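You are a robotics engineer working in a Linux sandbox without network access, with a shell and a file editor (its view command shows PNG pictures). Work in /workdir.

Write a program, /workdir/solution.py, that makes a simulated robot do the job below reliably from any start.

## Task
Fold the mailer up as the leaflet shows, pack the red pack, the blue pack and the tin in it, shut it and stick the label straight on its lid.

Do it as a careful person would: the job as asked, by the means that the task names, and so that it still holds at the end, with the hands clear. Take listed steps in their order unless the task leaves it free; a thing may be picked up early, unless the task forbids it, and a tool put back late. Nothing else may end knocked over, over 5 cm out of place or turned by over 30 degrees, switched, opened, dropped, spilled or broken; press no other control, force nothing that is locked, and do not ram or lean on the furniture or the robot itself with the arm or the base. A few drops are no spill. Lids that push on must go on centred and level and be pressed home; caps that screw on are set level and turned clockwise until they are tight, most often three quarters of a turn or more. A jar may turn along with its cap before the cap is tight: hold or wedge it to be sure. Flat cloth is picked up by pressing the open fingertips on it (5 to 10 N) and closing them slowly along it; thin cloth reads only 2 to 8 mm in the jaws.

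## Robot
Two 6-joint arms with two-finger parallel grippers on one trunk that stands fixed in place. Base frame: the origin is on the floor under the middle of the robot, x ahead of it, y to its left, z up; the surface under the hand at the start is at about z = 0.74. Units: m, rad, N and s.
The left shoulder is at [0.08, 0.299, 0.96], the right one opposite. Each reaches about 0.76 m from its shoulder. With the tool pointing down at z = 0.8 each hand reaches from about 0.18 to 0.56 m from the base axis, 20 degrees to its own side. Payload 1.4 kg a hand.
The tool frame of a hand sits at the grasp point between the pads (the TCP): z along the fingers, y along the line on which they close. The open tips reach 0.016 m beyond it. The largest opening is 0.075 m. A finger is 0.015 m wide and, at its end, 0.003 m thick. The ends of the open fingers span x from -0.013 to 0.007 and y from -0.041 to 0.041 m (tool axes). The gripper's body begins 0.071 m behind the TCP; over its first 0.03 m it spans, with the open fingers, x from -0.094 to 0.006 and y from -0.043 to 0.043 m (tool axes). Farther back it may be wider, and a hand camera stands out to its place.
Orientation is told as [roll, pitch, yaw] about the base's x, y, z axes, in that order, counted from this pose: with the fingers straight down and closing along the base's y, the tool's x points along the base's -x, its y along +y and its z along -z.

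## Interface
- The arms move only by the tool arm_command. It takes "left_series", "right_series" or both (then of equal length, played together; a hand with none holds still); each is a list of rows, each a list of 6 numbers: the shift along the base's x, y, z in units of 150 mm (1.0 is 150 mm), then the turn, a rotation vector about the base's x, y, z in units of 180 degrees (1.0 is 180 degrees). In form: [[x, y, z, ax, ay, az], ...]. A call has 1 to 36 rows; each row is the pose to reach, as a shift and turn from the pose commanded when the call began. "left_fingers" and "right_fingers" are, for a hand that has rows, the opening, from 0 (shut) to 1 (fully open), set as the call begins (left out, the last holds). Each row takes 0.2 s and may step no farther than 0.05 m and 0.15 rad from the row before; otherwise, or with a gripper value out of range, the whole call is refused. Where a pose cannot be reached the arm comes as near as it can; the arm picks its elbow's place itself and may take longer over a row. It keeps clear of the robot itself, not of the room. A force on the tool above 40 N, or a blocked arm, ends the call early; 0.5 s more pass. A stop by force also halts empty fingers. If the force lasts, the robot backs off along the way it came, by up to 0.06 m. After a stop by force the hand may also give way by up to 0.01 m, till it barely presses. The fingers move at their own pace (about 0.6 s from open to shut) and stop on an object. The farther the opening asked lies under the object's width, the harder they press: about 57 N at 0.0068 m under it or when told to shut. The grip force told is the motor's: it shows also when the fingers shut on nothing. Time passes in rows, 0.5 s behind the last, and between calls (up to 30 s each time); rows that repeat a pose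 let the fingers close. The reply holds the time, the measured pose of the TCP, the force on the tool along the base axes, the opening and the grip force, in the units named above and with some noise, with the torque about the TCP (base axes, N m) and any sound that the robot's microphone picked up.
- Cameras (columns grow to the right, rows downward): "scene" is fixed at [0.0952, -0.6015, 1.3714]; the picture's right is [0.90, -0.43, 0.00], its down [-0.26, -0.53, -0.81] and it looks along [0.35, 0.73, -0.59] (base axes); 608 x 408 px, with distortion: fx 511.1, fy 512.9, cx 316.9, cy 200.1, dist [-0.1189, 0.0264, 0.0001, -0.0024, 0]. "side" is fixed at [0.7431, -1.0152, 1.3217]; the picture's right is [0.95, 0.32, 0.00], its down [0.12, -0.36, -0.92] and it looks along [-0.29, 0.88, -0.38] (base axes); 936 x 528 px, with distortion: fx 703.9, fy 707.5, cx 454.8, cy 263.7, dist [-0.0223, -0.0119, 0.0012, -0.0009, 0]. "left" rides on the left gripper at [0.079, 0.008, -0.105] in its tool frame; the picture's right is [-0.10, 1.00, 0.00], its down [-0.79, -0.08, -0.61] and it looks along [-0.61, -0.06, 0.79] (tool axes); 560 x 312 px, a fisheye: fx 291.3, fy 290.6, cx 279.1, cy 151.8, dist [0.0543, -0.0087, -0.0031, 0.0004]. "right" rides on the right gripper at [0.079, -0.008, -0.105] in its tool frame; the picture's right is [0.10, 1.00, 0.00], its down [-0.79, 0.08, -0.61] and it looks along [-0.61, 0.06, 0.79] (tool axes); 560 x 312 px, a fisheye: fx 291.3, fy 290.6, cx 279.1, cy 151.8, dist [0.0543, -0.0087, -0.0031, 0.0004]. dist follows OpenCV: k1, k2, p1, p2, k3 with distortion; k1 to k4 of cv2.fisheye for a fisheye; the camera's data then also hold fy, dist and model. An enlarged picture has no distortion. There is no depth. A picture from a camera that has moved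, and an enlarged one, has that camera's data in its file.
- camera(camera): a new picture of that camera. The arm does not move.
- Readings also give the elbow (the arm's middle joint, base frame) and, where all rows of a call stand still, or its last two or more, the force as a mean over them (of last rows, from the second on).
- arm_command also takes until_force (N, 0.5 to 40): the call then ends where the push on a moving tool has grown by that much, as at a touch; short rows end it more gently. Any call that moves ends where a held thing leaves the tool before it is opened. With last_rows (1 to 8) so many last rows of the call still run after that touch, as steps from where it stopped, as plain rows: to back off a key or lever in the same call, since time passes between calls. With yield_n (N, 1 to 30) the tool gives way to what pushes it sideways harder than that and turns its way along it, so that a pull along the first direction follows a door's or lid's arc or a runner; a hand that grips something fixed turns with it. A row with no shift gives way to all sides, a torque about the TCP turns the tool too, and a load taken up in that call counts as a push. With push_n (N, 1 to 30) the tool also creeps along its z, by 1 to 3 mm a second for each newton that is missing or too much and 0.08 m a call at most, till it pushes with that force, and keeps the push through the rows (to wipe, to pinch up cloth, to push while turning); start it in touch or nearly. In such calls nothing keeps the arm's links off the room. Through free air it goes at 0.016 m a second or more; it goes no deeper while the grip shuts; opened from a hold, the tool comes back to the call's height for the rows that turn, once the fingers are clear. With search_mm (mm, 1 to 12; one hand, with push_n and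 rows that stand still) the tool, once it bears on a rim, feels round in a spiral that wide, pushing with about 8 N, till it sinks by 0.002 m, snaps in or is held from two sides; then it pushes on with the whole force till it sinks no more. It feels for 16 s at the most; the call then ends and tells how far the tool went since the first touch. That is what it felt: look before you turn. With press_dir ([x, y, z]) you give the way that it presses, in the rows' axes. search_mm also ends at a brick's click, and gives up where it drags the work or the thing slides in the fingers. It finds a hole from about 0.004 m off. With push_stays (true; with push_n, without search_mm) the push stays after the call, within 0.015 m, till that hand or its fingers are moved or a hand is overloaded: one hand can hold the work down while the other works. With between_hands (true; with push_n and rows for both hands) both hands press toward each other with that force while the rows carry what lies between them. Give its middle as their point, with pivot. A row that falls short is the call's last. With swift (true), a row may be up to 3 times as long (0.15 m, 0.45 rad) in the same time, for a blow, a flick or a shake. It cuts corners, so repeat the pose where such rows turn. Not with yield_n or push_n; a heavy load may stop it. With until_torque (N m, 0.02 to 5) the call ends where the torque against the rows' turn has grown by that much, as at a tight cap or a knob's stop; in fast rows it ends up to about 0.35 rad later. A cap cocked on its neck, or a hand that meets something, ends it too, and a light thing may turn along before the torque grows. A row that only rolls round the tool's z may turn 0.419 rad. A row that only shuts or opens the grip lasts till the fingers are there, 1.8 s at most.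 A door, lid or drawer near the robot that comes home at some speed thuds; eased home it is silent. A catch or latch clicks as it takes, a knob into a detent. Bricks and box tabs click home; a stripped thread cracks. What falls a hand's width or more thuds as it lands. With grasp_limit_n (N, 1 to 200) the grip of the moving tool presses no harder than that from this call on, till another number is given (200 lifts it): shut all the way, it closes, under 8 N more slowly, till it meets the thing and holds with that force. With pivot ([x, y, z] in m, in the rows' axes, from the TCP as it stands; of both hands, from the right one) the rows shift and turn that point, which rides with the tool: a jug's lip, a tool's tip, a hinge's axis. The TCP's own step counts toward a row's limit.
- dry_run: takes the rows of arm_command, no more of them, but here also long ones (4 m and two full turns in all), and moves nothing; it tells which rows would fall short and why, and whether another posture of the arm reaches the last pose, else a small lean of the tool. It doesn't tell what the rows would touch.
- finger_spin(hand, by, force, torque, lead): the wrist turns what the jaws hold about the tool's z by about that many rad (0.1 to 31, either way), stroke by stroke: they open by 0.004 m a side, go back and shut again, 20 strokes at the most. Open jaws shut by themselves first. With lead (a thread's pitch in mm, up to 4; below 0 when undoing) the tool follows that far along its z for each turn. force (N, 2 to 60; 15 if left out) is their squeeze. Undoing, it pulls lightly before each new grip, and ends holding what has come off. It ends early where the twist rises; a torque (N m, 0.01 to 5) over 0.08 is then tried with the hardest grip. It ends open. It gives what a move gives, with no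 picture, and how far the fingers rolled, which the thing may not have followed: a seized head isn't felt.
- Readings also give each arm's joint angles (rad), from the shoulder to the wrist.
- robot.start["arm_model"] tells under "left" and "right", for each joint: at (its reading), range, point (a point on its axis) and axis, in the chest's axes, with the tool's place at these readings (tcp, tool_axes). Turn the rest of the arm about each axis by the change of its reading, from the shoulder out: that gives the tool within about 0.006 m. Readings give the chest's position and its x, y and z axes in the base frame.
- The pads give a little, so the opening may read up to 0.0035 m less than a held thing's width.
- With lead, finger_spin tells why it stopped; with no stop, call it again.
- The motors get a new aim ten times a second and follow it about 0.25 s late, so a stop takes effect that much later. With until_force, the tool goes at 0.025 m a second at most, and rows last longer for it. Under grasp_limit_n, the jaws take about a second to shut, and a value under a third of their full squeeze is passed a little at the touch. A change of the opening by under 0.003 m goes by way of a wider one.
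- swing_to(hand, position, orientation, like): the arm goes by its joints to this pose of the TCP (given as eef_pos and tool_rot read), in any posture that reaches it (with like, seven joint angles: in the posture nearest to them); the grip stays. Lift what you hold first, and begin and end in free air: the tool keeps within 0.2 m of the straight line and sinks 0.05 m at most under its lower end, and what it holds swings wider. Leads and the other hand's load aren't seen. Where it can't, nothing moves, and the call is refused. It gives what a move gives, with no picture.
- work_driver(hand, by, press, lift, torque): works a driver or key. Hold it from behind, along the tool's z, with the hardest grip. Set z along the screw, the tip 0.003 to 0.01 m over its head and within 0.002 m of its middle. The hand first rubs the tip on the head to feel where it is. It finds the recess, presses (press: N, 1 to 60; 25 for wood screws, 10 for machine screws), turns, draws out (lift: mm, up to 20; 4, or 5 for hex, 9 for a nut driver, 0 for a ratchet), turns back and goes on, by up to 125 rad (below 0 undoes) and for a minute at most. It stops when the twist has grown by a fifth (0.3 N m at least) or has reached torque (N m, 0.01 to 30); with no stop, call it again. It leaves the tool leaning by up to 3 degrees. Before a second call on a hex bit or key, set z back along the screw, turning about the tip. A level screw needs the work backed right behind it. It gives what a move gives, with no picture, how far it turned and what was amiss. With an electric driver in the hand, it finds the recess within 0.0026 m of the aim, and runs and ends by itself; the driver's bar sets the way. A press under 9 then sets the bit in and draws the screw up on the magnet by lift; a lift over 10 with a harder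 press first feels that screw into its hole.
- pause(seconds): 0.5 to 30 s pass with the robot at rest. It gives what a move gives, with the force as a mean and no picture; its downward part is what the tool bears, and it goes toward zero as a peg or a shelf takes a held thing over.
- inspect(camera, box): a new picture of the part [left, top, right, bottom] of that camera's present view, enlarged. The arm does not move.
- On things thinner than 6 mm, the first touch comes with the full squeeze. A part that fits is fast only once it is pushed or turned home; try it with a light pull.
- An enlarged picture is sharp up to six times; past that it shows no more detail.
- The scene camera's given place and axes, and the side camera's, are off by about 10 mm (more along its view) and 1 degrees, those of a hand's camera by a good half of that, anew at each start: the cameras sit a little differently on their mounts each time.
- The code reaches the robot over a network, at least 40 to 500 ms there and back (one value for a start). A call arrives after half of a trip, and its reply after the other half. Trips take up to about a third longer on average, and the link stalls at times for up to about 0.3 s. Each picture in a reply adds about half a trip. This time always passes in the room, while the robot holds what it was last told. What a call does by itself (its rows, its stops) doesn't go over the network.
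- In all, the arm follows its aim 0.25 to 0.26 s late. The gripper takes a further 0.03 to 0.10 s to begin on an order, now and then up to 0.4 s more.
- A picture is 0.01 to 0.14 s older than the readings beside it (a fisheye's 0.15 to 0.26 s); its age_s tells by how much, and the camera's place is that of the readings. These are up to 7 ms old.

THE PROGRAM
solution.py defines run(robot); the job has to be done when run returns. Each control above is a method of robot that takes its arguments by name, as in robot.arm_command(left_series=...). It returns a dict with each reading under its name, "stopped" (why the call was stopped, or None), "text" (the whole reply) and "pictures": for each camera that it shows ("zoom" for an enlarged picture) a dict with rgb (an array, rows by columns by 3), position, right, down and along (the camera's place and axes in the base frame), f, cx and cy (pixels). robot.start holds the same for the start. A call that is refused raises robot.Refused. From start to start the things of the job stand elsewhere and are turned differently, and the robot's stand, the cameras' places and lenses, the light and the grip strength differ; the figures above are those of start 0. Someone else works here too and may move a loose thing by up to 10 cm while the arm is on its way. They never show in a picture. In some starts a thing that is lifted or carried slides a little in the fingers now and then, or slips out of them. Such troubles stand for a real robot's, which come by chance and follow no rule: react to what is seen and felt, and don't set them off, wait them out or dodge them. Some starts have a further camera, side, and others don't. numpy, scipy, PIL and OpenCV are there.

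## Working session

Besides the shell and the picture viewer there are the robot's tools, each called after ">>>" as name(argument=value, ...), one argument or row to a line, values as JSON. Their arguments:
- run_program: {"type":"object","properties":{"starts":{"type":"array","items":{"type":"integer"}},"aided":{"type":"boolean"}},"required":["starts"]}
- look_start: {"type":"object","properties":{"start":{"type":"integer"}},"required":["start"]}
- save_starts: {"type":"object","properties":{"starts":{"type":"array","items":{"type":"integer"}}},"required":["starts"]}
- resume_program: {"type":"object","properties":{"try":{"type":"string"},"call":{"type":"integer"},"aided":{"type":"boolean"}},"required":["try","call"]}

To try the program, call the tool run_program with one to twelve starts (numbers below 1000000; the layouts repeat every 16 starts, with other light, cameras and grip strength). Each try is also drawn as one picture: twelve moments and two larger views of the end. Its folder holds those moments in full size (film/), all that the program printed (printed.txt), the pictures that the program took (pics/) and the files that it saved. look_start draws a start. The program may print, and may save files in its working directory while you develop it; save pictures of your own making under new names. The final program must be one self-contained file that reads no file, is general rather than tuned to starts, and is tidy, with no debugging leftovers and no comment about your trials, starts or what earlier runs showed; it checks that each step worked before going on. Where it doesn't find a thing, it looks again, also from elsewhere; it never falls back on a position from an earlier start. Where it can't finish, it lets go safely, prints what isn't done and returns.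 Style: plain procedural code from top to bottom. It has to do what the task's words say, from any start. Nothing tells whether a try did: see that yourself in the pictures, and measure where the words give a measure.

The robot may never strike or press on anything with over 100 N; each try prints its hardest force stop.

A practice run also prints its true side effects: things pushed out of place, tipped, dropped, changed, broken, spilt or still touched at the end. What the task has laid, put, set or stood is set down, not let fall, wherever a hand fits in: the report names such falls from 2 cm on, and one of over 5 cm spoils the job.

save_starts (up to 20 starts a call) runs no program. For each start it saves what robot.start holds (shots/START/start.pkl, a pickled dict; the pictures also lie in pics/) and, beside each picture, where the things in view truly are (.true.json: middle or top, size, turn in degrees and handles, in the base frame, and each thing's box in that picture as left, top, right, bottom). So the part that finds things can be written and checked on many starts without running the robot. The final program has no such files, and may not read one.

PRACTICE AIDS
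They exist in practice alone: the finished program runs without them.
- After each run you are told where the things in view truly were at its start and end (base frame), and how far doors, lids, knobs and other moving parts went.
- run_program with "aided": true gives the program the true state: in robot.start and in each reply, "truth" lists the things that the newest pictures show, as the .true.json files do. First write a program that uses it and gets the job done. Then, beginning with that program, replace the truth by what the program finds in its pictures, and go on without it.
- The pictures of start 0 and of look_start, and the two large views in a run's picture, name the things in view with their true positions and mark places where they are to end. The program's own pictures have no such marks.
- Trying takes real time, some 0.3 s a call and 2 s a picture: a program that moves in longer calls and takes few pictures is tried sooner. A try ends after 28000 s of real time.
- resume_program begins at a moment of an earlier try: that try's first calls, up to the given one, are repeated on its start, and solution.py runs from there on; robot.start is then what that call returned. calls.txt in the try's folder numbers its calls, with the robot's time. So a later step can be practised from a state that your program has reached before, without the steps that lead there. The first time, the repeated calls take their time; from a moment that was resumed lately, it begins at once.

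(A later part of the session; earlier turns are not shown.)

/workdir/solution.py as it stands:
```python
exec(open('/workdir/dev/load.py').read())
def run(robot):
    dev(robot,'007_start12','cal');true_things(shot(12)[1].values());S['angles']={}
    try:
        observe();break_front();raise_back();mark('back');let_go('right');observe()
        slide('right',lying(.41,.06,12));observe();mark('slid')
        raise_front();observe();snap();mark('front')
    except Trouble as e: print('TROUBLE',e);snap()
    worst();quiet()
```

```bash
cd /workdir; ./last
```

```text
/workdir/runs/038_start12/ 00:44
observe box d(-2 3 0.6) z741 tilt 0 {}
  hold r at [-71.3  -3.3   4.7] aim [-70.  -0.   5.] F [-3. -1. 20.] box d(-2 3 0.7) z741 tilt 0 {}
  engaged 0.3 l at [211.  101.9   1.3] aim [212. 104.   1.] F [6. 6. 4.]r at [-71.3  -3.3   4.7] aim [-70.  -0.   5.] F [-4. -0. 19.] box d(-2 3 0.7) z742 tilt 0 {}
  lifted l at [211.5 101.8   6.1] aim [212. 104.  13.] F [ 9.  4. -0.] box d(-2 3 0.7) z742 tilt 0 {'back': 1, 'lid': 1}
  lifted l at [201.5 101.6  56.4] aim [201. 104.  60.] F [8. 4. 2.] box d(-2 3 0.4) z743 tilt 1 {'front': 1, 'back': 11, 'lid': 11, 'wing L': 1}
  lifted l at [169.8 101.8  88.9] aim [178. 104. 100.] F [7. 2. 2.] box d(-2 3 0.7) z741 tilt 0 {'back': 8, 'lid': 44, 'wing L': 9}
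  released box d(-2 3 0.7) z742 tilt 0 {'back': -1, 'lid': 13}
  lift l at [240.1  65.3   1.8] aim [240.  62.   2.] F [-2.  3.  3.] box d(-2 3 0.7) z742 tilt 0 {'back': -1, 'lid': 13}
  lift l at [232.7  65.7  38.3] aim [237.  62.  45.] F [-1.  1. -2.] box d(-1 3 0.2) z745 tilt 4 {'front': 4, 'back': 2, 'lid': 18}
  lift l at [211.7  64.7 109.2] aim [215.  62. 119.] F [-1.  2. -2.] box d(-1 1 -0.6) z753 tilt 12 {'front': 12, 'back': 6, 'lid': 24, 'outer L': 2, 'outer R': 1}
  lift l at [172.9  68.1 174.5] aim [175.  62. 185.] F [ 0.  1. -2.] box d(-3 1 -1.2) z764 tilt 23 {'front': 23, 'back': 8, 'lid': 27, 'outer L': 2, 'outer R': 2}
  lift l at [107.5  67.9 242.5] aim [107.  62. 248.] F [ 2.  2. -0.] box d(-13 0 -1.2) z779 tilt 41 {'front': 40, 'back': 8, 'lid': 28, 'outer L': 2, 'outer R': 2}
  lift l at [218.8  67.1 119.9] aim [215.  62. 119.] F [-3.  2.  0.] box d(-0 -0 -1.8) z755 tilt 14 {'front': 14, 'back': 2, 'lid': 22, 'tuck': 1, 'outer L': 2, 'outer R': 2}
  lift l at [241.4  64.6   8.6] aim [240.  62.   9.] F [-2.  1.  2.] box d(2 -1 -1.5) z749 tilt 7 {'front': 7, 'lid': 18, 'tuck': 1, 'outer L': 2, 'outer R': 2}
  hold r at [-14.5 -30.    4.4] aim [-15. -30.   4.] F [-1. -0. 15.] box d(2 0 -1.4) z741 tilt 0 {}
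  lift l at [234.6  64.3  35.9] aim [236.  62.  41.] F [-1.  0. -2.] box d(2 0 -1.4) z741 tilt 0 {'front': 12, 'back': 2, 'lid': 19, 'tuck': 1, 'outer R': 1}
  lift l at [209.1  67.8  92.5] aim [211.  62. 100.] F [ 2. -0. -2.] box d(2 0 -1.4) z741 tilt 0 {'front': 12, 'back': 11, 'lid': 33, 'tuck': 1, 'outer R': 1}
  lift l at [157.8  69.4 148.9] aim [154.  62. 155.] F [ 4.  2. -2.] box d(2 0 -1.4) z741 tilt 0 {'front': 12, 'back': 31, 'lid': 40, 'tuck': 1, 'outer R': 1}
  lift l at [ 85.9  67.7 177.2] aim [ 80.  62. 182.] F [3. 1. 0.] box d(3 0 -2.4) z741 tilt 0 {'front': 12, 'back': 56, 'lid': 41, 'tuck': 1, 'outer R': 1}
  lift l at [210.8  67.1  96.9] aim [211.  62. 100.] F [-2.  1. -0.] box d(3 0 -2.4) z741 tilt 0 {'front': 12, 'back': 23, 'lid': 19, 'tuck': 1, 'outer R': 1}
  lift l at [211.3 125.9  98.9] aim [211. 125. 100.] F [ 3. -0. -0.] box d(3 0 -2.4) z741 tilt 0 {'front': 12, 'back': 23, 'tuck': 1, 'outer R': 1}
MARK back call 82 t=153.7 real=65
observe box d(-2 3 0.6) z741 tilt 0 {'front': 12, 'back': 23, 'tuck': 1, 'outer R': 1}
  hold r at [0.4 0.  4. ] aim [-0. -0.  3.] F [-0. -1. 14.] box d(-2 3 0.9) z741 tilt 0 {}
  slid r at [44.4  3.1  3.4] aim [54. 10.  3.] F [-6. -2. 11.] box d(33 9 0.9) z741 tilt 0 {'front': 13, 'back': 20, 'lid': 17}
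  slid r at [58.3  5.8  3.7] aim [54. 10.  3.] F [-6. -3.  9.] box d(44 12 0.6) z741 tilt 0 {'front': 13, 'back': 20, 'lid': 17}
observe box d(-2 4 0.6) z741 tilt 0 {'front': 13, 'back': 20, 'lid': 17}
MARK slid call 92 t=168.2 real=81
  hold r at [ 34.5 -39.6   4. ] aim [ 35. -40.   4.] F [ 0. -0. 15.] box d(-2 4 0.7) z741 tilt 0 {}
  folded l at [-61.5  77.6   9.1] aim [-23.  45.  31.] F [-7.  4.  3.] box d(36 7 -17.3) z741 tilt 0 {'front': 16, 'back': 20, 'lid': 17}
observe box d(-3 3 0.6) z741 tilt 0 {'front': 16, 'back': 20, 'lid': 17}
MARK front call 101 t=187.8 real=103
  tight: 
```

```bash
cd /workdir && ls && wc -l src/*.py dev/*.py solution.py
```

```text
dev
last
pics
runs
shots
solution.py
src
start0
tmp
  334 src/a_core.py
  123 src/b_card.py
  128 src/c_calib.py
   64 src/d_shapes.py
  150 src/e_tools.py
   75 src/f_fold.py
  111 dev/base.py
   83 dev/card.py
  120 dev/load.py
   36 dev/opt.py
    9 solution.py
 1233 total
```

```bash
cd /workdir && cat src/a_core.py src/b_card.py
```

```text
"""Fold a roll-end mailer, pack it, shut it and label it."""
import cv2
import numpy as np
from scipy.optimize import least_squares
from scipy.spatial.transform import Rotation

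HANDS = ('left', 'right')
TABLE = 0.74
HALF = 0.0015                                # half the card's thickness
DOWN = np.diag([-1.0, 1.0, -1.0])            # the tool's axes with the fingers straight down
UP = np.array([0.0, 0.0, 1.0])
JOINTS = [0, 1, 3, 4, 5, 6]                  # the readings that belong to real joints
TIP = np.array([0.0005, 0.0, 0.016])         # the middle of the fingers' ends, in the tool frame
DEAD_BAND = np.radians([0.28, 0.7, 0.55, 0.45, 0.4, 0.35])
STIFFNESS = np.array([52, 75, 70, 21, 11, 10])   # of the joints, in N m per rad
S = {}                                       # all that is known of the robot and the scene


class Trouble(Exception):
    """A step that did not work."""


# ---------------------------------------------------------------- geometry

def turn(axis, degrees):
    return Rotation.from_rotvec(np.radians(degrees) * np.asarray(axis, float)).as_matrix()


def rx(degrees):
    return turn([1, 0, 0], degrees)


def ry(degrees):
    return turn([0, 1, 0], degrees)


def rz(degrees):
    return turn([0, 0, 1], degrees)


def pose(R, p):
    T = np.eye(4)
    T[:3, :3], T[:3, 3] = R, p
    return T


def shift(p):
    return pose(np.eye(3), p)


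def inv(T):
    return pose(T[:3, :3].T, -T[:3, :3].T @ T[:3, 3])


def app(T, points):
    return np.asarray(points, float) @ T[:3, :3].T + T[:3, 3]


def unit(v):
    return np.asarray(v, float) / (np.linalg.norm(v, axis=-1, keepdims=True) + 1e-12)


def nudge(x, about):
    """A small shift x[:3] and turn x[3:] about a point."""
    R = Rotation.from_rotvec(x[3:]).as_matrix()
    return pose(R, about - R @ about + x[:3])


def between(A, B):
    """The shift and the rotation vector that lead from pose(s) A to pose(s) B."""
    R = B[..., :3, :3] @ np.swapaxes(A[..., :3, :3], -1, -2)
    turns = Rotation.from_matrix(R.reshape(-1, 3, 3)).as_rotvec().reshape(R.shape[:-1])
    return np.concatenate([B[..., :3, 3] - A[..., :3, 3], turns], -1)


def blend(A, B, t):
    return nudge(t * between(A, B), A[:3, 3]) @ A


def heading(T):
    return np.degrees(np.arctan2(T[1, 0], T[0, 0]))


def wrap(degrees, period=360):
    return (degrees + period / 2) % period - period / 2


# ---------------------------------------------------------------- arms

def make_arm(start, hand):
    """The arm's model; its errors are zero until it is calibrated."""
    m, chest = start['arm_model'][hand], np.array(start['chest position'])
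    axis = unit(np.array(m['axis'])[JOINTS])
    arm = dict(at=np.array(m['at'])[JOINTS], range=np.array(m['range'])[JOINTS], axis=axis,
               point=np.array(m['point'])[JOINTS] + chest, skew=np.array([np.cross(np.eye(3), a) for a in axis]),
               tcp=pose(Rotation.from_matrix(np.array(m['tool_axes']).T).as_matrix(), m['tcp'] + chest),
               base=np.eye(4), offset=np.zeros(6), sag=np.zeros(6), tip=shift(TIP), lead=np.zeros(6),
               push=np.zeros(3), opening=0.075, load=np.zeros((0, 4)))
    arm['sent'] = read_pose(start, hand)
    arm['mount'] = inv(arm['sent'] @ arm['tip']) @ camera_pose(start['pictures'][hand])
    arm['aim'] = arm['at'].copy()
    return arm


def read_pose(reply, hand):
    return pose(Rotation.from_euler('xyz', reply[hand + '_tool_rot']).as_matrix() @ DOWN, reply[hand + '_eef_pos'])


def chain(arm, q):
    """For joint angles (..., 6): the TCP pose, and each joint's axis and a point on it."""
    q = np.asarray(q)
    T = np.broadcast_to(np.eye(4), q.shape[:-1] + (4, 4))
    axes, points = [], []
    for i in range(6):
        a, K, p = (q[..., i] - arm['at'][i])[..., None, None], arm['skew'][i], arm['point'][i]
        axes.append(T[..., :3, :3] @ arm['axis'][i])
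        points.append(T[..., :3, :3] @ p + T[..., :3, 3])
        step = np.zeros(T.shape)
        step[..., :3, :3] = np.eye(3) + np.sin(a) * K + (1 - np.cos(a)) * (K @ K)
        step[..., :3, 3], step[..., 3, 3] = p - step[..., :3, :3] @ p, 1
        T = T @ step
    return T @ arm['tcp'], np.stack(axes, -2), np.stack(points, -2)


def gravity_load(arm, q):
    """Roughly the torque that the arm's own weight puts on each joint."""
    T, axes, p = chain(arm, q)
    wrist, grip = (T @ [-0.044, 0, -0.165, 1])[..., :3], (T @ [-0.04, 0, -0.095, 1])[..., :3]
    middles = np.stack([p[..., 0, :], (p[..., 1, :] + p[..., 2, :]) / 2, (p[..., 2, :] + p[..., 3, :]) / 2,
                        p[..., 4, :], wrist, grip], -2)
    beyond = np.triu(np.ones((6, 6))) * [0, 1.4, 1.0, 0.45, 0.4, 0.7]
    lever = beyond @ middles - beyond.sum(1)[:, None] * p
    return (np.cross(lever, [0, 0, -9.81]) * axes).sum(-1)


def tip_pose(arm, q):
    """Where the fingertips truly are at these joint readings."""
    return arm['base'] @ chain(arm, q + arm['offset'] + arm['sag'] * gravity_load(arm, q))[0] @ arm['tip']


def solve_chain(arm, goal, q, rounds=40):
    """Joint angles for TCP pose(s), and how far they fall short."""
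    q = np.broadcast_to(q, goal.shape[:-2] + (6,)).copy()
    weight = np.array([1, 1, 1, 0.2, 0.2, 0.2])
    low, high = arm['range'][:, 0] - 0.3, arm['range'][:, 1] + 0.3
    low[2] = 0.35
    for _ in range(rounds):
        T, axes, points = chain(arm, q)
        miss = between(T, goal) * weight
        if np.abs(miss).max() < 2e-5:
            break
        Jt = np.concatenate([np.cross(axes, T[..., None, :3, 3] - points), axes], -1) * weight
        step = np.linalg.solve(Jt @ np.swapaxes(Jt, -1, -2) + 1e-4 * np.eye(6), Jt @ miss[..., None])[..., 0]
        q = np.clip(q + step * np.minimum(1, 0.4 / (np.abs(step).max(-1, keepdims=True) + 1e-9)), low, high)
    return q, np.linalg.norm(miss, axis=-1)


def solve(hand, goal, q=None):
    """Joint readings that put the fingertips at the pose(s), and the room left to the joints' ends (rad)."""
    arm = S[hand]
    q, miss = solve_chain(arm, inv(arm['base']) @ np.asarray(goal) @ inv(arm['tip']),
                          np.array([0.5, 0.5, 1.7, 0.6, 1.57, 0.0]) if q is None else q)
    q = q - arm['offset'] - arm['sag'] * gravity_load(arm, q)
    room = np.minimum(np.minimum(q - arm['range'][:, 0], arm['range'][:, 1] - q).min(-1), q[..., 2] - 0.45)
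    return q, np.where(miss < 1e-3, room, -0.5 - 10 * miss)


def joints(hand):
    """The present joint readings, sharpened by the finer reading of the tool's pose."""
    reply = S['reply']
    return solve_chain(S[hand], read_pose(reply, hand), np.array(reply[hand + '_joint angles'])[JOINTS], 3)[0]


def where(hand):
    arm, q = S[hand], joints(hand)
    felt = np.array(S['reply'][hand + '_ft_force']) * arm['push'].any()
    return tip_pose(arm, q + 0.4 * arm['sag'] * joint_load(arm, q, felt))


def aimed(hand):
    return tip_pose(S[hand], S[hand]['aim'])


def send(commands, **options):
    """Play rows of joint commands; a stop or a row out of reach is Trouble."""
    series = {h: np.concatenate([[S[h]['sent']], chain(S[h], np.array(q))[0]]) for h, q in commands.items()}
    rows = {h: [] for h in series}
    for i in range(len(next(iter(commands.values())))):
        steps = np.array([between(T[i], T[i + 1]) for T in series.values()])
        parts = 1 + int(max(np.linalg.norm(steps[:, :3], axis=1).max() / 0.049,
                            np.linalg.norm(steps[:, 3:], axis=1).max() / 0.148))
        for h, T in series.items():
            rows[h] += [blend(T[i], T[i + 1], (k + 1) / parts) for k in range(parts)]
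    for first in range(0, len(next(iter(rows.values()))), 36):
        call = dict(options)
        for h in rows:
            part = np.array(rows[h][first:first + 36])
            call[h + '_series'] = (between(S[h]['sent'], part) / ([0.15] * 3 + [np.pi] * 3)).tolist()
            call[h + '_fingers'] = float(np.clip(S[h]['opening'] / 0.075, 0, 1))
            S[h]['sent'] = part[-1]
        reply = S['reply'] = S['robot'].arm_command(**call)
        short = [f'{key}: {reply[key]}' for key in reply if 'out of reach' in key]
        if reply['stopped'] or short:
            for h in rows:
                S[h].update(sent=read_pose(reply, h), aim=joints(h), lead=np.zeros(6), push=np.zeros(3))
            raise Trouble(f"the arm stopped ({reply['stopped'] or short[0]})")


def joint_load(arm, q, force):
    """The joint torques of a force at the fingertips."""
    T, axes, points = chain(arm, q)
    return np.cross(axes, app(T, TIP) - points) @ force


def follow(tracks, pushes=None, wait=0, **options):
    """Run along joint tracks. Each command leads by the joint's dead band and by what it gives under the push."""
    commands = {}
    for h, track in tracks.items():
        arm, commands[h] = S[h], []
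        for i in list(range(len(track))) + [-1] * wait:
            arm['lead'] = np.clip(arm['lead'] + 4 * (track[i] - arm['aim']), -DEAD_BAND, DEAD_BAND)
            arm['aim'], arm['push'] = track[i], pushes[h][i] if pushes else arm['push']
            q = arm['aim'] + arm['lead'] + joint_load(arm, arm['aim'], arm['push']) / STIFFNESS
            commands[h].append(np.clip(q, arm['range'][:, 0] + 0.003, arm['range'][:, 1] - 0.003))
    send(commands, **options)


def with_force(step):
    return step if isinstance(step, tuple) else (step, np.zeros(3))


def move(paths, speed=0.1, spin=0.6, **options):
    """Take the fingertips of one or both hands straight through lists of poses, or of (pose, force to push with)."""
    last = {h: (aimed(h), S[h]['push']) for h in paths}
    rows, pushes = {h: [] for h in paths}, {h: [] for h in paths}
    for i in range(max(map(len, paths.values()))):
        goal = {h: with_force(path[min(i, len(path) - 1)]) for h, path in paths.items()}
        steps = np.array([np.r_[between(last[h][0], goal[h][0]), goal[h][1] - last[h][1]] for h in paths])
        count = 1 + int(5 * (np.linalg.norm(steps.reshape(-1, 3, 3), axis=2) / [speed, spin, 20]).max())
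        for h in paths:
            rows[h] += [blend(last[h][0], goal[h][0], (k + 1) / count) for k in range(count)]
            pushes[h] += list(np.linspace(last[h][1], goal[h][1], count + 1)[1:])
        last = goal
    tracks = {}
    for h in paths:
        tracks[h], room = solve(h, rows[h], S[h]['aim'])
        if room.min() < -0.1:
            raise Trouble(f'the {h} hand cannot reach {rows[h][room.argmin()][:3, 3].round(3)}')
    follow(tracks, pushes, **options)


def settle(hands, within=0.0012, rounds=3):
    """In free air, correct the commands until the fingertips are where they are aimed."""
    for _ in range(rounds):
        commands = {}
        for h in hands:
            arm = S[h]
            if np.linalg.norm(between(where(h), aimed(h))[:3]) > within:
                miss = arm['aim'] - joints(h)
                pull = np.clip((arm['lead'] + miss) * np.sign(miss), 0.7 * DEAD_BAND, 3 * DEAD_BAND) * np.sign(miss)
                arm['lead'] = np.where(np.abs(miss) > 0.0015, pull, arm['lead'])
                commands[h] = [np.clip(arm['aim'] + arm['lead'], arm['range'][:, 0] + 0.003, arm['range'][:, 1] - 0.003)]
        if not commands:
            break
        send(commands)


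def fingers(openings, **options):
    for h, opening in openings.items():
        S[h]['opening'] = opening
    follow({h: [S[h]['aim']] for h in openings}, wait=2, **options)


# ---------------------------------------------------------------- cameras

def camera_pose(picture):
    R = Rotation.from_matrix(np.array([picture['right'], picture['down'], picture['along']], float).T)
    return pose(R.as_matrix(), picture['position'])


def look(camera):
    """A new picture, with the camera's calibrated pose under 'pose'."""
    picture = S['robot'].camera(camera=camera)['pictures'][camera]
    picture['camera'] = camera
    picture['joints'] = {h: joints(h) for h in HANDS}
    picture['widths'] = {h: S['reply'][h + '_width'] for h in HANDS}
    if camera in HANDS:
        picture['pose'] = where(camera) @ S[camera]['mount']
    else:
        picture['pose'] = S['fixed'].setdefault(camera, camera_pose(picture))
    return picture


def project(picture, points, C=None):
    X = app(inv(picture['pose'] if C is None else C), points)
    if picture.get('model') == 'fisheye':
        r = np.hypot(X[..., 0], X[..., 1]) + 1e-12
        t = np.arctan2(r, X[..., 2])
        scale = t * np.polyval(list(picture['dist'])[::-1] + [1], np.minimum(t * t, 2.5)) / r
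        x, y = X[..., 0] * scale, X[..., 1] * scale
    else:
        k1, k2, p1, p2, k3 = picture.get('dist', np.zeros(5))
        x, y = X[..., 0] / np.maximum(X[..., 2], 1e-3), X[..., 1] / np.maximum(X[..., 2], 1e-3)
        r2 = np.minimum(x * x + y * y, 1.0)
        scale = 1 + r2 * (k1 + r2 * (k2 + r2 * k3))
        x, y = x * scale + 2 * p1 * x * y + p2 * (r2 + 2 * x * x), y * scale + p1 * (r2 + 2 * y * y) + 2 * p2 * x * y
    return np.stack([picture['f'] * x + picture['cx'], picture.get('fy', picture['f']) * y + picture['cy']], -1)


def in_view(picture, pixels, margin=3):
    return ((pixels > margin) & (pixels < np.array(picture['rgb'].shape[1::-1]) - 1 - margin)).all(-1)


def sample(image, pixels):
    pixels = pixels.astype(np.float32)
    return cv2.remap(image, pixels[..., 0], pixels[..., 1], cv2.INTER_LINEAR, borderMode=cv2.BORDER_REPLICATE)


def smooth(picture):
    if 'smooth' not in picture:
        picture['smooth'] = cv2.GaussianBlur(picture['rgb'].astype(np.float32), (0, 0), 0.7)
    return picture['smooth']


def level_grid(low, high, cell, z):
    """Points of a level plane, with x along the rows and y along the columns."""
    x, y = np.meshgrid(np.arange(low[0], high[0], cell), np.arange(low[1], high[1], cell), indexing='ij')
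    return np.stack([x, y, np.full(x.shape, z)], -1)


def plan_view(picture, grid):
    """The picture's colours at a grid of points, and which of them it sees."""
    pixels = project(picture, grid)
    return sample(smooth(picture), pixels), in_view(picture, pixels)
# ---------------------------------------------------------------- the mailer's shape
# Its frame: origin in the middle of the floor, u toward the lid, v to the left, w up.

def make_panels():
    """name: (parent, point on the crease, the crease's axis, outline), in mm on the flat blank."""
    def mirrored(half):
        return half + [(u, -v) for u, v in half[::-1]]
    ear = [(59.5, 92.5), (111.5, 92.5), (110, 119), (96.3, 143.8), (63.5, 143.8), (59.5, 139.8)]
    inner = [(53.3, 160.5), (50.7, 215.2), (40, 215.2), (37.5, 218), (21.5, 218), (19, 215.2)]
    panels = {
        'floor': (None, (0, 0), (1, 0), mirrored([(56.5, 95.8), (-56.5, 95.8)])),
        'front': ('floor', (-56.5, 0), (0, 1),
                  mirrored([(-56.5, 92.5), (-113.8, 92.5), (-113.8, 10.3), (-106.5, 7.3), (-103.7, 2)])),
        'back': ('floor', (56.5, 0), (0, -1), mirrored([(114.3, 92.5), (56.5, 92.5)])),
        'lid': ('back', (114.3, 0), (0, -1), mirrored([(223.8, 84.3), (114.3, 84.3)])),
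        'tuck': ('lid', (223.8, 0), (0, -1), mirrored([(275, 58), (272, 69), (264, 77), (253, 79.5), (223.8, 79.5)]))}
    for side, s in (('L', 1), ('R', -1)):
        for name, parent, v, shape in (
                ('front ear', 'front', 92.5, [(-u, v) for u, v in ear[::-1]]),
                ('back ear', 'back', 92.5, ear),
                ('outer', 'floor', 95.8, [(56, 95.8), (57.8, 99), (57.8, 153.8), (-57.8, 153.8), (-57.8, 99), (-56, 95.8)]),
                ('top', 'outer ' + side, 153.8, [(53.4, 153.8), (53.4, 160.5), (-53.4, 160.5), (-53.4, 153.8)]),
                ('inner', 'top ' + side, 160.5, inner + [(-u, v) for u, v in inner[::-1]]),
                ('wing', 'lid', 84.3, [(216.5, 84.3), (199, 132.5), (162.5, 132.5), (143, 120), (131, 110.5),
                                       (123, 101.5), (119, 93), (117, 84.3)])):
            panels[name + ' ' + side] = (parent, (0, s * v), (s, 0), [(a, s * b) for a, b in shape][::s])
    return panels


PANELS = make_panels()


def make_rim(step=4):
    """Points along all panels' outlines: place, outward normal, panel, and whether it is the blank's outer edge."""
    shapes = [np.float32(panel[3]) for panel in PANELS.values()]
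    rim = []
    for index, shape in enumerate(shapes):
        for a, b in zip(shape, np.roll(shape, -1, 0)):
            count, normal = int(np.linalg.norm(b - a) / step), unit([b[1] - a[1], a[0] - b[0]])
            for k in range(count):
                p = a + (k + 0.5) / count * (b - a)
                free = all(cv2.pointPolygonTest(other, (p + 3.5 * normal).tolist(), False) < 0 for other in shapes)
                rim.append((np.append(p, 0) / 1000, np.append(normal, 0), index, free))
    return [np.array(column) for column in zip(*rim)]


RIM, RIM_NORMAL, RIM_PANEL, RIM_FREE = make_rim()


def lying(x, y, degrees):
    return pose(rz(degrees), [x, y, TABLE + HALF])


def panel_frames(box, angles):
    """For each panel, the motion that takes it from the flat blank to its place."""
    frames = {'floor': box}
    for name, (parent, point, axis, _) in list(PANELS.items())[1:]:
        fold = np.radians(angles.get(name, 0)) * np.array([0, 0, 0, *axis, 0])
        frames[name] = frames[parent] @ nudge(fold, np.array([*point, 0]) / 1000)
    return frames


# ---------------------------------------------------------------- finding the blank

def brownness(rgb):
    return np.log((rgb[..., 0] + 8) / (rgb[..., 2] + 8))


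def match_blank(picture):
    """The blank's rough pose, from the brown patch that it makes on the table, and the share of it that is seen."""
    cell = 0.005
    grid = level_grid((0.0, -0.6), (1.0, 0.6), cell, TABLE)
    rgb, seen = plan_view(picture, grid)
    hue = (rgb[..., 1] - rgb[..., 2]) / np.maximum(rgb[..., 0] - rgb[..., 2], 1)
    brown = brownness(rgb)
    plain = np.percentile(brown[seen & (rgb[..., 1] > 90)], 40)
    card = np.clip((brown - plain - 0.15) / 0.15, 0, 1) * seen * (hue > 0.25) * (hue < 0.85)
    best = (-np.inf, None)
    for angle in range(0, 360, 3):
        stencil = np.zeros((121, 121), np.float32)
        for panel in PANELS.values():
            corners = np.array(panel[3]) @ rz(angle)[:2, :2].T / 1000 / cell + 60
            cv2.fillPoly(stencil, [np.int32(corners[:, ::-1] * 16)], 1.0, shift=4)
        weights = (2 * stencil - cv2.dilate(stencil, np.ones((9, 9)))) / stencil.sum()
        score = cv2.filter2D(card.astype(np.float32), -1, weights, borderType=cv2.BORDER_CONSTANT)
        if score.max() > best[0]:
            best = (score.max(), lying(*grid[np.unravel_index(score.argmax(), score.shape)][:2], angle))
    return best[1], best[0]


def blank_edges(picture, C, box, reach):
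    """Points of the flat blank's outline, the pixels where the picture shows them, and the edge's normals there."""
    points, outward = app(box, RIM[RIM_FREE]), RIM_NORMAL[RIM_FREE] @ box[:3, :3].T
    points[:, 2] -= HALF * np.sign(((C[:3, 3] - points) * outward).sum(1))
    pixels = project(picture, points, C)
    along = project(picture, points + 1e-3 * np.cross([0, 0, 1], outward), C) - pixels
    normals = unit(along[:, ::-1] * [-1, 1])
    steps = np.arange(-reach - 6, reach + 6.1, 0.5)
    profile = sample(smooth(picture), pixels[:, None] + steps[:, None] * normals[:, None])
    brown, rise = brownness(profile), np.gradient(profile[..., 2], axis=1)[:, 12:-12]
    score = rise * np.clip((brown[:, :-24] - brown[:, 20:-4] - 0.08) / 0.1, 0, 1)
    i, k = np.arange(len(score)), np.clip(score.argmax(1), 1, score.shape[1] - 2)
    before, peak, after = rise[i, k - 1], rise[i, k], rise[i, k + 1]
    found = steps[12 + k] + np.clip(0.25 * (before - after) / (before - 2 * peak + after - 1e-6), -0.5, 0.5)
    hits = pixels + found[:, None] * normals
    good = (score[i, k] > 2.0) & in_view(picture, hits)
    return points[good], hits[good], normals[good]


def sight_blank(picture, box, reaches):
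    """The camera pose from which a blank at 'box' looks as in this picture, the fit's weights, and its support."""
    start, x = picture['pose'], np.zeros(6)
    for reach in reaches:
        points, hits, normals = blank_edges(picture, nudge(x, start[:3, 3]) @ start, box, reach)

        def misses(x):
            off = project(picture, points, nudge(x, start[:3, 3]) @ start) - hits
            return np.r_[(off * normals).sum(1), x * reach / ([0.1] * 3 + [0.4] * 3)]
        fit = least_squares(misses, x, loss='cauchy', f_scale=reach / 5, x_scale=[0.001] * 3 + [0.005] * 3, max_nfev=12)
        x = fit.x
    weights = np.linalg.cholesky(np.linalg.inv(np.linalg.inv(fit.jac.T @ fit.jac + np.eye(6))
                                               + np.diag([0.0005] * 3 + [0.0015] * 3) ** 2)).T
    return nudge(x, start[:3, 3]) @ start, weights, int((np.abs(fit.fun[:-6]) < 0.6).sum())
```

```bash
cd /workdir && cat src/c_calib.py src/d_shapes.py
```

```text
# ---------------------------------------------------------------- calibration

def side_of(hand):
    return 1 if hand == 'left' else -1


def other(hand):
    return 'right' if hand == 'left' else 'left'


def swing(goals, rate=0.9):
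    """Go to joint readings along straight lines in joint space."""
    count = 2 + int(5 * max(np.abs(q - S[h]['aim']).max() for h, q in goals.items()) / rate)
    follow({h: np.linspace(S[h]['aim'], q, count)[1:] for h, q in goals.items()})


def parked(hand):
    return solve(hand, pose(rz(-20 * side_of(hand)) @ DOWN, [0.3, 0.38 * side_of(hand), 0.96]))[0]


def find_blank():
    """The blank's rough pose from a fixed camera, or failing that from a hand's."""
    for camera in [c for c in ('scene', 'side') if c in S['robot'].start['pictures']] + list(HANDS):
        box, share = match_blank(look(camera))
        if share > 0.5:
            return box
    raise Trouble('the flat mailer was not found')


def survey_postures(hand, box, count):
    """Widely different postures, well above all things, from which the hand's camera sees much of the blank."""
    s, rng = side_of(hand), np.random.default_rng(0)
    goals = np.array([pose(rz(-s * rng.uniform(-50, 130)) @ ry(rng.uniform(-40, 25)) @ rx(rng.uniform(-45, 45)) @ DOWN,
                           [rng.uniform(0.27, 0.52), s * rng.uniform(-0.08, 0.26), TABLE + rng.uniform(0.11, 0.15)])
                      for _ in range(500)])
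    q, room = solve(hand, goals)
    picture, rim = S['robot'].start['pictures'][hand], app(box, RIM[RIM_FREE])
    pixels = np.array([project(picture, rim, goal @ S[hand]['mount']) for goal in goals])
    seen = (in_view(picture, pixels, 15) & (pixels[..., 1] < 230)).mean(1) * (room > 0.12) * (q[:, 2] < 2.2)
    q = q[np.argsort(-seen)[:90]]
    chosen = [S[hand]['aim']]
    for _ in range(count):
        gaps = np.linalg.norm((q[:, None] - chosen) * [2, 1, 1, 1, 1.5, 0.7], axis=2).min(1)
        chosen.append(q[gaps.argmax()])
    return sorted(chosen[1:], key=lambda posture: posture[5])


def fingertip_pixels(hand, pictures):
    """Where the open fingers' near corners stand in the hand's pictures."""
    gray = np.percentile([smooth(p).mean(2) for p in pictures], 60, axis=0).astype(np.float32)
    corners = np.array([[0.005, s * (pictures[0]['widths'][hand] / 2 + 0.0012), 0] for s in (-1, 1)])
    pixels = []
    for x0, y0 in np.int32(project(pictures[0], corners, S[hand]['mount'])) - 30:
        window = cv2.resize(gray[y0:y0 + 65, x0:x0 + 60], None, fx=4, fy=4, interpolation=cv2.INTER_CUBIC)
        level = 0.6 * np.percentile(window[-30:], 10) + 0.4 * np.median(window[:60])
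        labels = cv2.connectedComponents(np.uint8(window < level))[1]
        rows, columns = np.nonzero(labels == np.bincount(labels[-1], minlength=2)[1:].argmax() + 1)
        pixels.append([x0 + columns[rows < rows.min() + 12].mean() / 4 - 0.375, y0 + rows.min() / 4 - 0.5])
    return corners, np.array(pixels)


def set_errors(hand, x):
    """Put 25 error values into the arm's model: base, joint offsets, sag, camera mount and fingertips."""
    arm = S[hand]
    arm['base'] = nudge(x[:6], arm['point'][0])
    arm['offset'], arm['sag'] = x[6:12], np.r_[0, x[12:16], 0]
    arm['tip'] = shift(TIP + x[22:25])
    arm['mount'] = nudge(x[16:22], arm['told mount'][:3, 3]) @ arm['told mount']


def fit_arms():
    """Fit both arms' errors, and the places where the blank lay, to all sightings of it."""
    spread = np.r_[[0.004] * 3, [0.012] * 3, np.radians([0.7, 0.7, 1, 2, 2, 2.5]), np.radians([0.05, 0.08, 0.3, 0.5]),
                   [0.005] * 3, [0.007] * 3, [0.001] * 3]
    usual = np.r_[np.zeros(12), np.radians([0.03, 0.12, 0.5, 0.9]), np.zeros(9)]
    boxes = S['blank places']

    def misses(x):
        places = np.array([lying(*(p * [0.02, 0.02, 3] + [b[0, 3], b[1, 3], heading(b)]))
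                           for p, b in zip(x[50:].reshape(-1, 3), boxes)])
        out = [x[:50], 0.2 * x[50:]]
        for hand, errors in zip(HANDS, x[:50].reshape(2, 25)):
            set_errors(hand, usual + errors * spread)
            arm = S[hand]
            q, place, seen_from, weights = map(np.array, zip(*arm['sightings']))
            off = between(places[place] @ seen_from, tip_pose(arm, q) @ arm['mount'])
            out.append((weights @ off[..., None]).ravel())
            corners, pixels = arm['fingertips']
            out.append((project(S['robot'].start['pictures'][hand], corners, arm['mount']) - pixels).ravel() / 0.3)
        return np.concatenate(out), places
    fit = least_squares(lambda x: misses(x)[0], np.zeros(50 + 3 * len(boxes)), max_nfev=4)
    fit = least_squares(lambda x: misses(x)[0], fit.x, loss='soft_l1', f_scale=2.0, max_nfev=4)
    S['blank places'] = list(misses(fit.x)[1])
    S['box'] = S['blank places'][-1]
    S['fit'] = fit.x, fit.fun, spread, usual  #DEV


def add_sighting(hand, reaches):
    picture = look(hand)
    C, weights, support = sight_blank(picture, S['blank places'][-1], reaches)
    print(hand, 'support', support)  #DEV
    if support > 70:
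        S[hand]['sightings'].append((picture['joints'][hand], len(S['blank places']) - 1,
                                     inv(S['blank places'][-1]) @ C, weights))
    return picture


def calibrate():
    """Use the flat blank as a target to learn where each hand and its camera truly are."""
    swing({h: parked(h) for h in HANDS})
    S['blank places'] = [find_blank()]
    for hand in HANDS:
        arm, pictures = S[hand], []
        arm['sightings'], arm['told mount'] = [], arm['mount']
        for q in survey_postures(hand, S['blank places'][-1], 8):
            swing({hand: q})
            S['reply'] = S['robot'].pause(seconds=0.5)
            pictures.append(add_sighting(hand, (36, 18, 8, 4, 2)))
        arm['fingertips'] = fingertip_pixels(hand, pictures)
        swing({hand: parked(hand)})
    fit_arms()


def begin(robot):
    S.clear()
    S.update(robot=robot, reply=robot.start, fixed={}, angles={}, things={}, sounds=[])
    for hand in HANDS:
        S[hand] = make_arm(robot.start, hand)
# ---------------------------------------------------------------- clearances
# The arms are strings of balls (x, y, z, radius); things are blocks (pose, half sizes).

def beads(a, b, radius, count, end_radius=None):
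    return np.linspace([*a, radius], [*b, radius if end_radius is None else end_radius], count) / 1000


FINGER = np.concatenate([beads((4.5, 1.3, 14.7), (2.5, 3.5, -12), 1.3, 6, 3.5), beads((1.5, 4.5, -19), (-5, 11, -52), 4.5, 4, 11),
                         beads((-4, 1.3, 14.7), (-48, 4, -38), 1.3, 10, 4), beads((-58, 6, -46), (-86, 9, -58), 6, 3, 9),
                         beads((-8, 3, -4), (-35, 12, -55), 3, 5, 12)])
PALM = np.concatenate([beads((x, -27, -77), (x, 27, -77), 16, 3) for x in (-12, -45, -78)]
                      + [beads((-44, 0, -100), (-44, 0, -170), 31, 4), beads((0, 0, -122), (60, 0, -122), 9, 4),
                         beads((84, 0, -118), (84, 0, -118), 22, 1)])
PEDESTAL = (shift([0.05, 0, 0.86]), np.array([0.1, 0.45, 0.025]))
MAST = (shift([0, 0, 1.2]), np.array([0.04, 0.04, 0.35]))


def arm_balls(hand, q, opening):
    """Balls that cover the fingers, the hand and the arm at joint readings (..., 6)."""
    arm = S[hand]
    T, axes, p = chain(arm, q + arm['offset'] + arm['sag'] * gravity_load(arm, q))
    finger = FINGER + [0, opening / 2, 0, 0]
    local = np.concatenate([finger, finger * [1, -1, 1, 1], PALM * [1, 1 + 11 * opening, 1, 1], arm['load']])
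    middles = [local[:, :3] @ np.swapaxes(T[..., :3, :3], -1, -2) + T[..., None, :3, 3]]
    forearm = p[..., 3, :] - p[..., 2, :]
    knee = p[..., 2, :] + 0.057 * forearm + 0.231 * np.cross(forearm, axes[..., 2, :])
    radii = [local[:, 3]]
    for a, b, sizes in ((p[..., 4, :], p[..., 4, :] - 0.03 * axes[..., 4, :], [40, 38]),
                        (p[..., 3, :], knee, [54, 52, 48, 44] + [40] * 4), (p[..., 2, :], p[..., 1, :], [40] * 7)):
        middles.append(np.linspace(a, b, len(sizes), axis=-2))
        radii.append(np.array(sizes) / 1000)
    return app(arm['base'], np.concatenate(middles, -2)), np.concatenate(radii)


def block_gap(balls, block):
    beyond = np.abs(app(inv(block[0]), balls[0])) - block[1]
    return (np.linalg.norm(np.maximum(beyond, 0), axis=-1) + np.minimum(beyond.max(-1), 0) - balls[1]).min(-1)


def ball_gap(a, b):
    square = (a[0] ** 2).sum(-1)[..., None] + (b[0] ** 2).sum(-1)[..., None, :] - 2 * a[0] @ np.swapaxes(b[0], -1, -2)
    return (np.sqrt(np.maximum(square, 0)) - a[1][:, None] - b[1]).min((-1, -2))


def panel_gaps(balls, name, frame):
    """Each ball's distance from a panel."""
    local, outline = app(inv(frame), balls[0]), cv2.convexHull(np.float32(PANELS[name][3]))[:, 0] / 1000
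    normals = unit((np.roll(outline, -1, 0) - outline)[:, ::-1] * [1, -1])
    beside, above = (local[..., :2] @ normals.T - (outline * normals).sum(1)).max(-1), np.abs(local[..., 2]) - HALF
    return np.hypot(np.maximum(beside, 0), np.maximum(above, 0)) - balls[1]


def clearances(hand, q, opening, angles):
    """The arm's distances from the mailer, the table, other things and the robot itself, at joint readings (..., 6)."""
    balls, partner = arm_balls(hand, q, opening), S[other(hand)]
    frames = panel_frames(S['box'], angles)
    near = (balls[0][..., :-10, :], balls[1][:-10])
    told = partner['aim'] + joint_load(partner, partner['aim'], partner['push']) / STIFFNESS
    return dict(mailer=np.min([panel_gaps(near, name, frames[name]).min(-1) for name in PANELS], 0),
                table=(near[0][..., 2] - near[1]).min(-1) - TABLE,
                things=np.min([block_gap(near, block) for block in [MAST, *S['things'].values()]], 0),
                pedestal=block_gap(near, PEDESTAL) - 0.02,
                partner=np.min([ball_gap(balls, arm_balls(other(hand), posture, partner['opening']))
                                for posture in (partner['aim'], told)], 0) - 0.015)
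```

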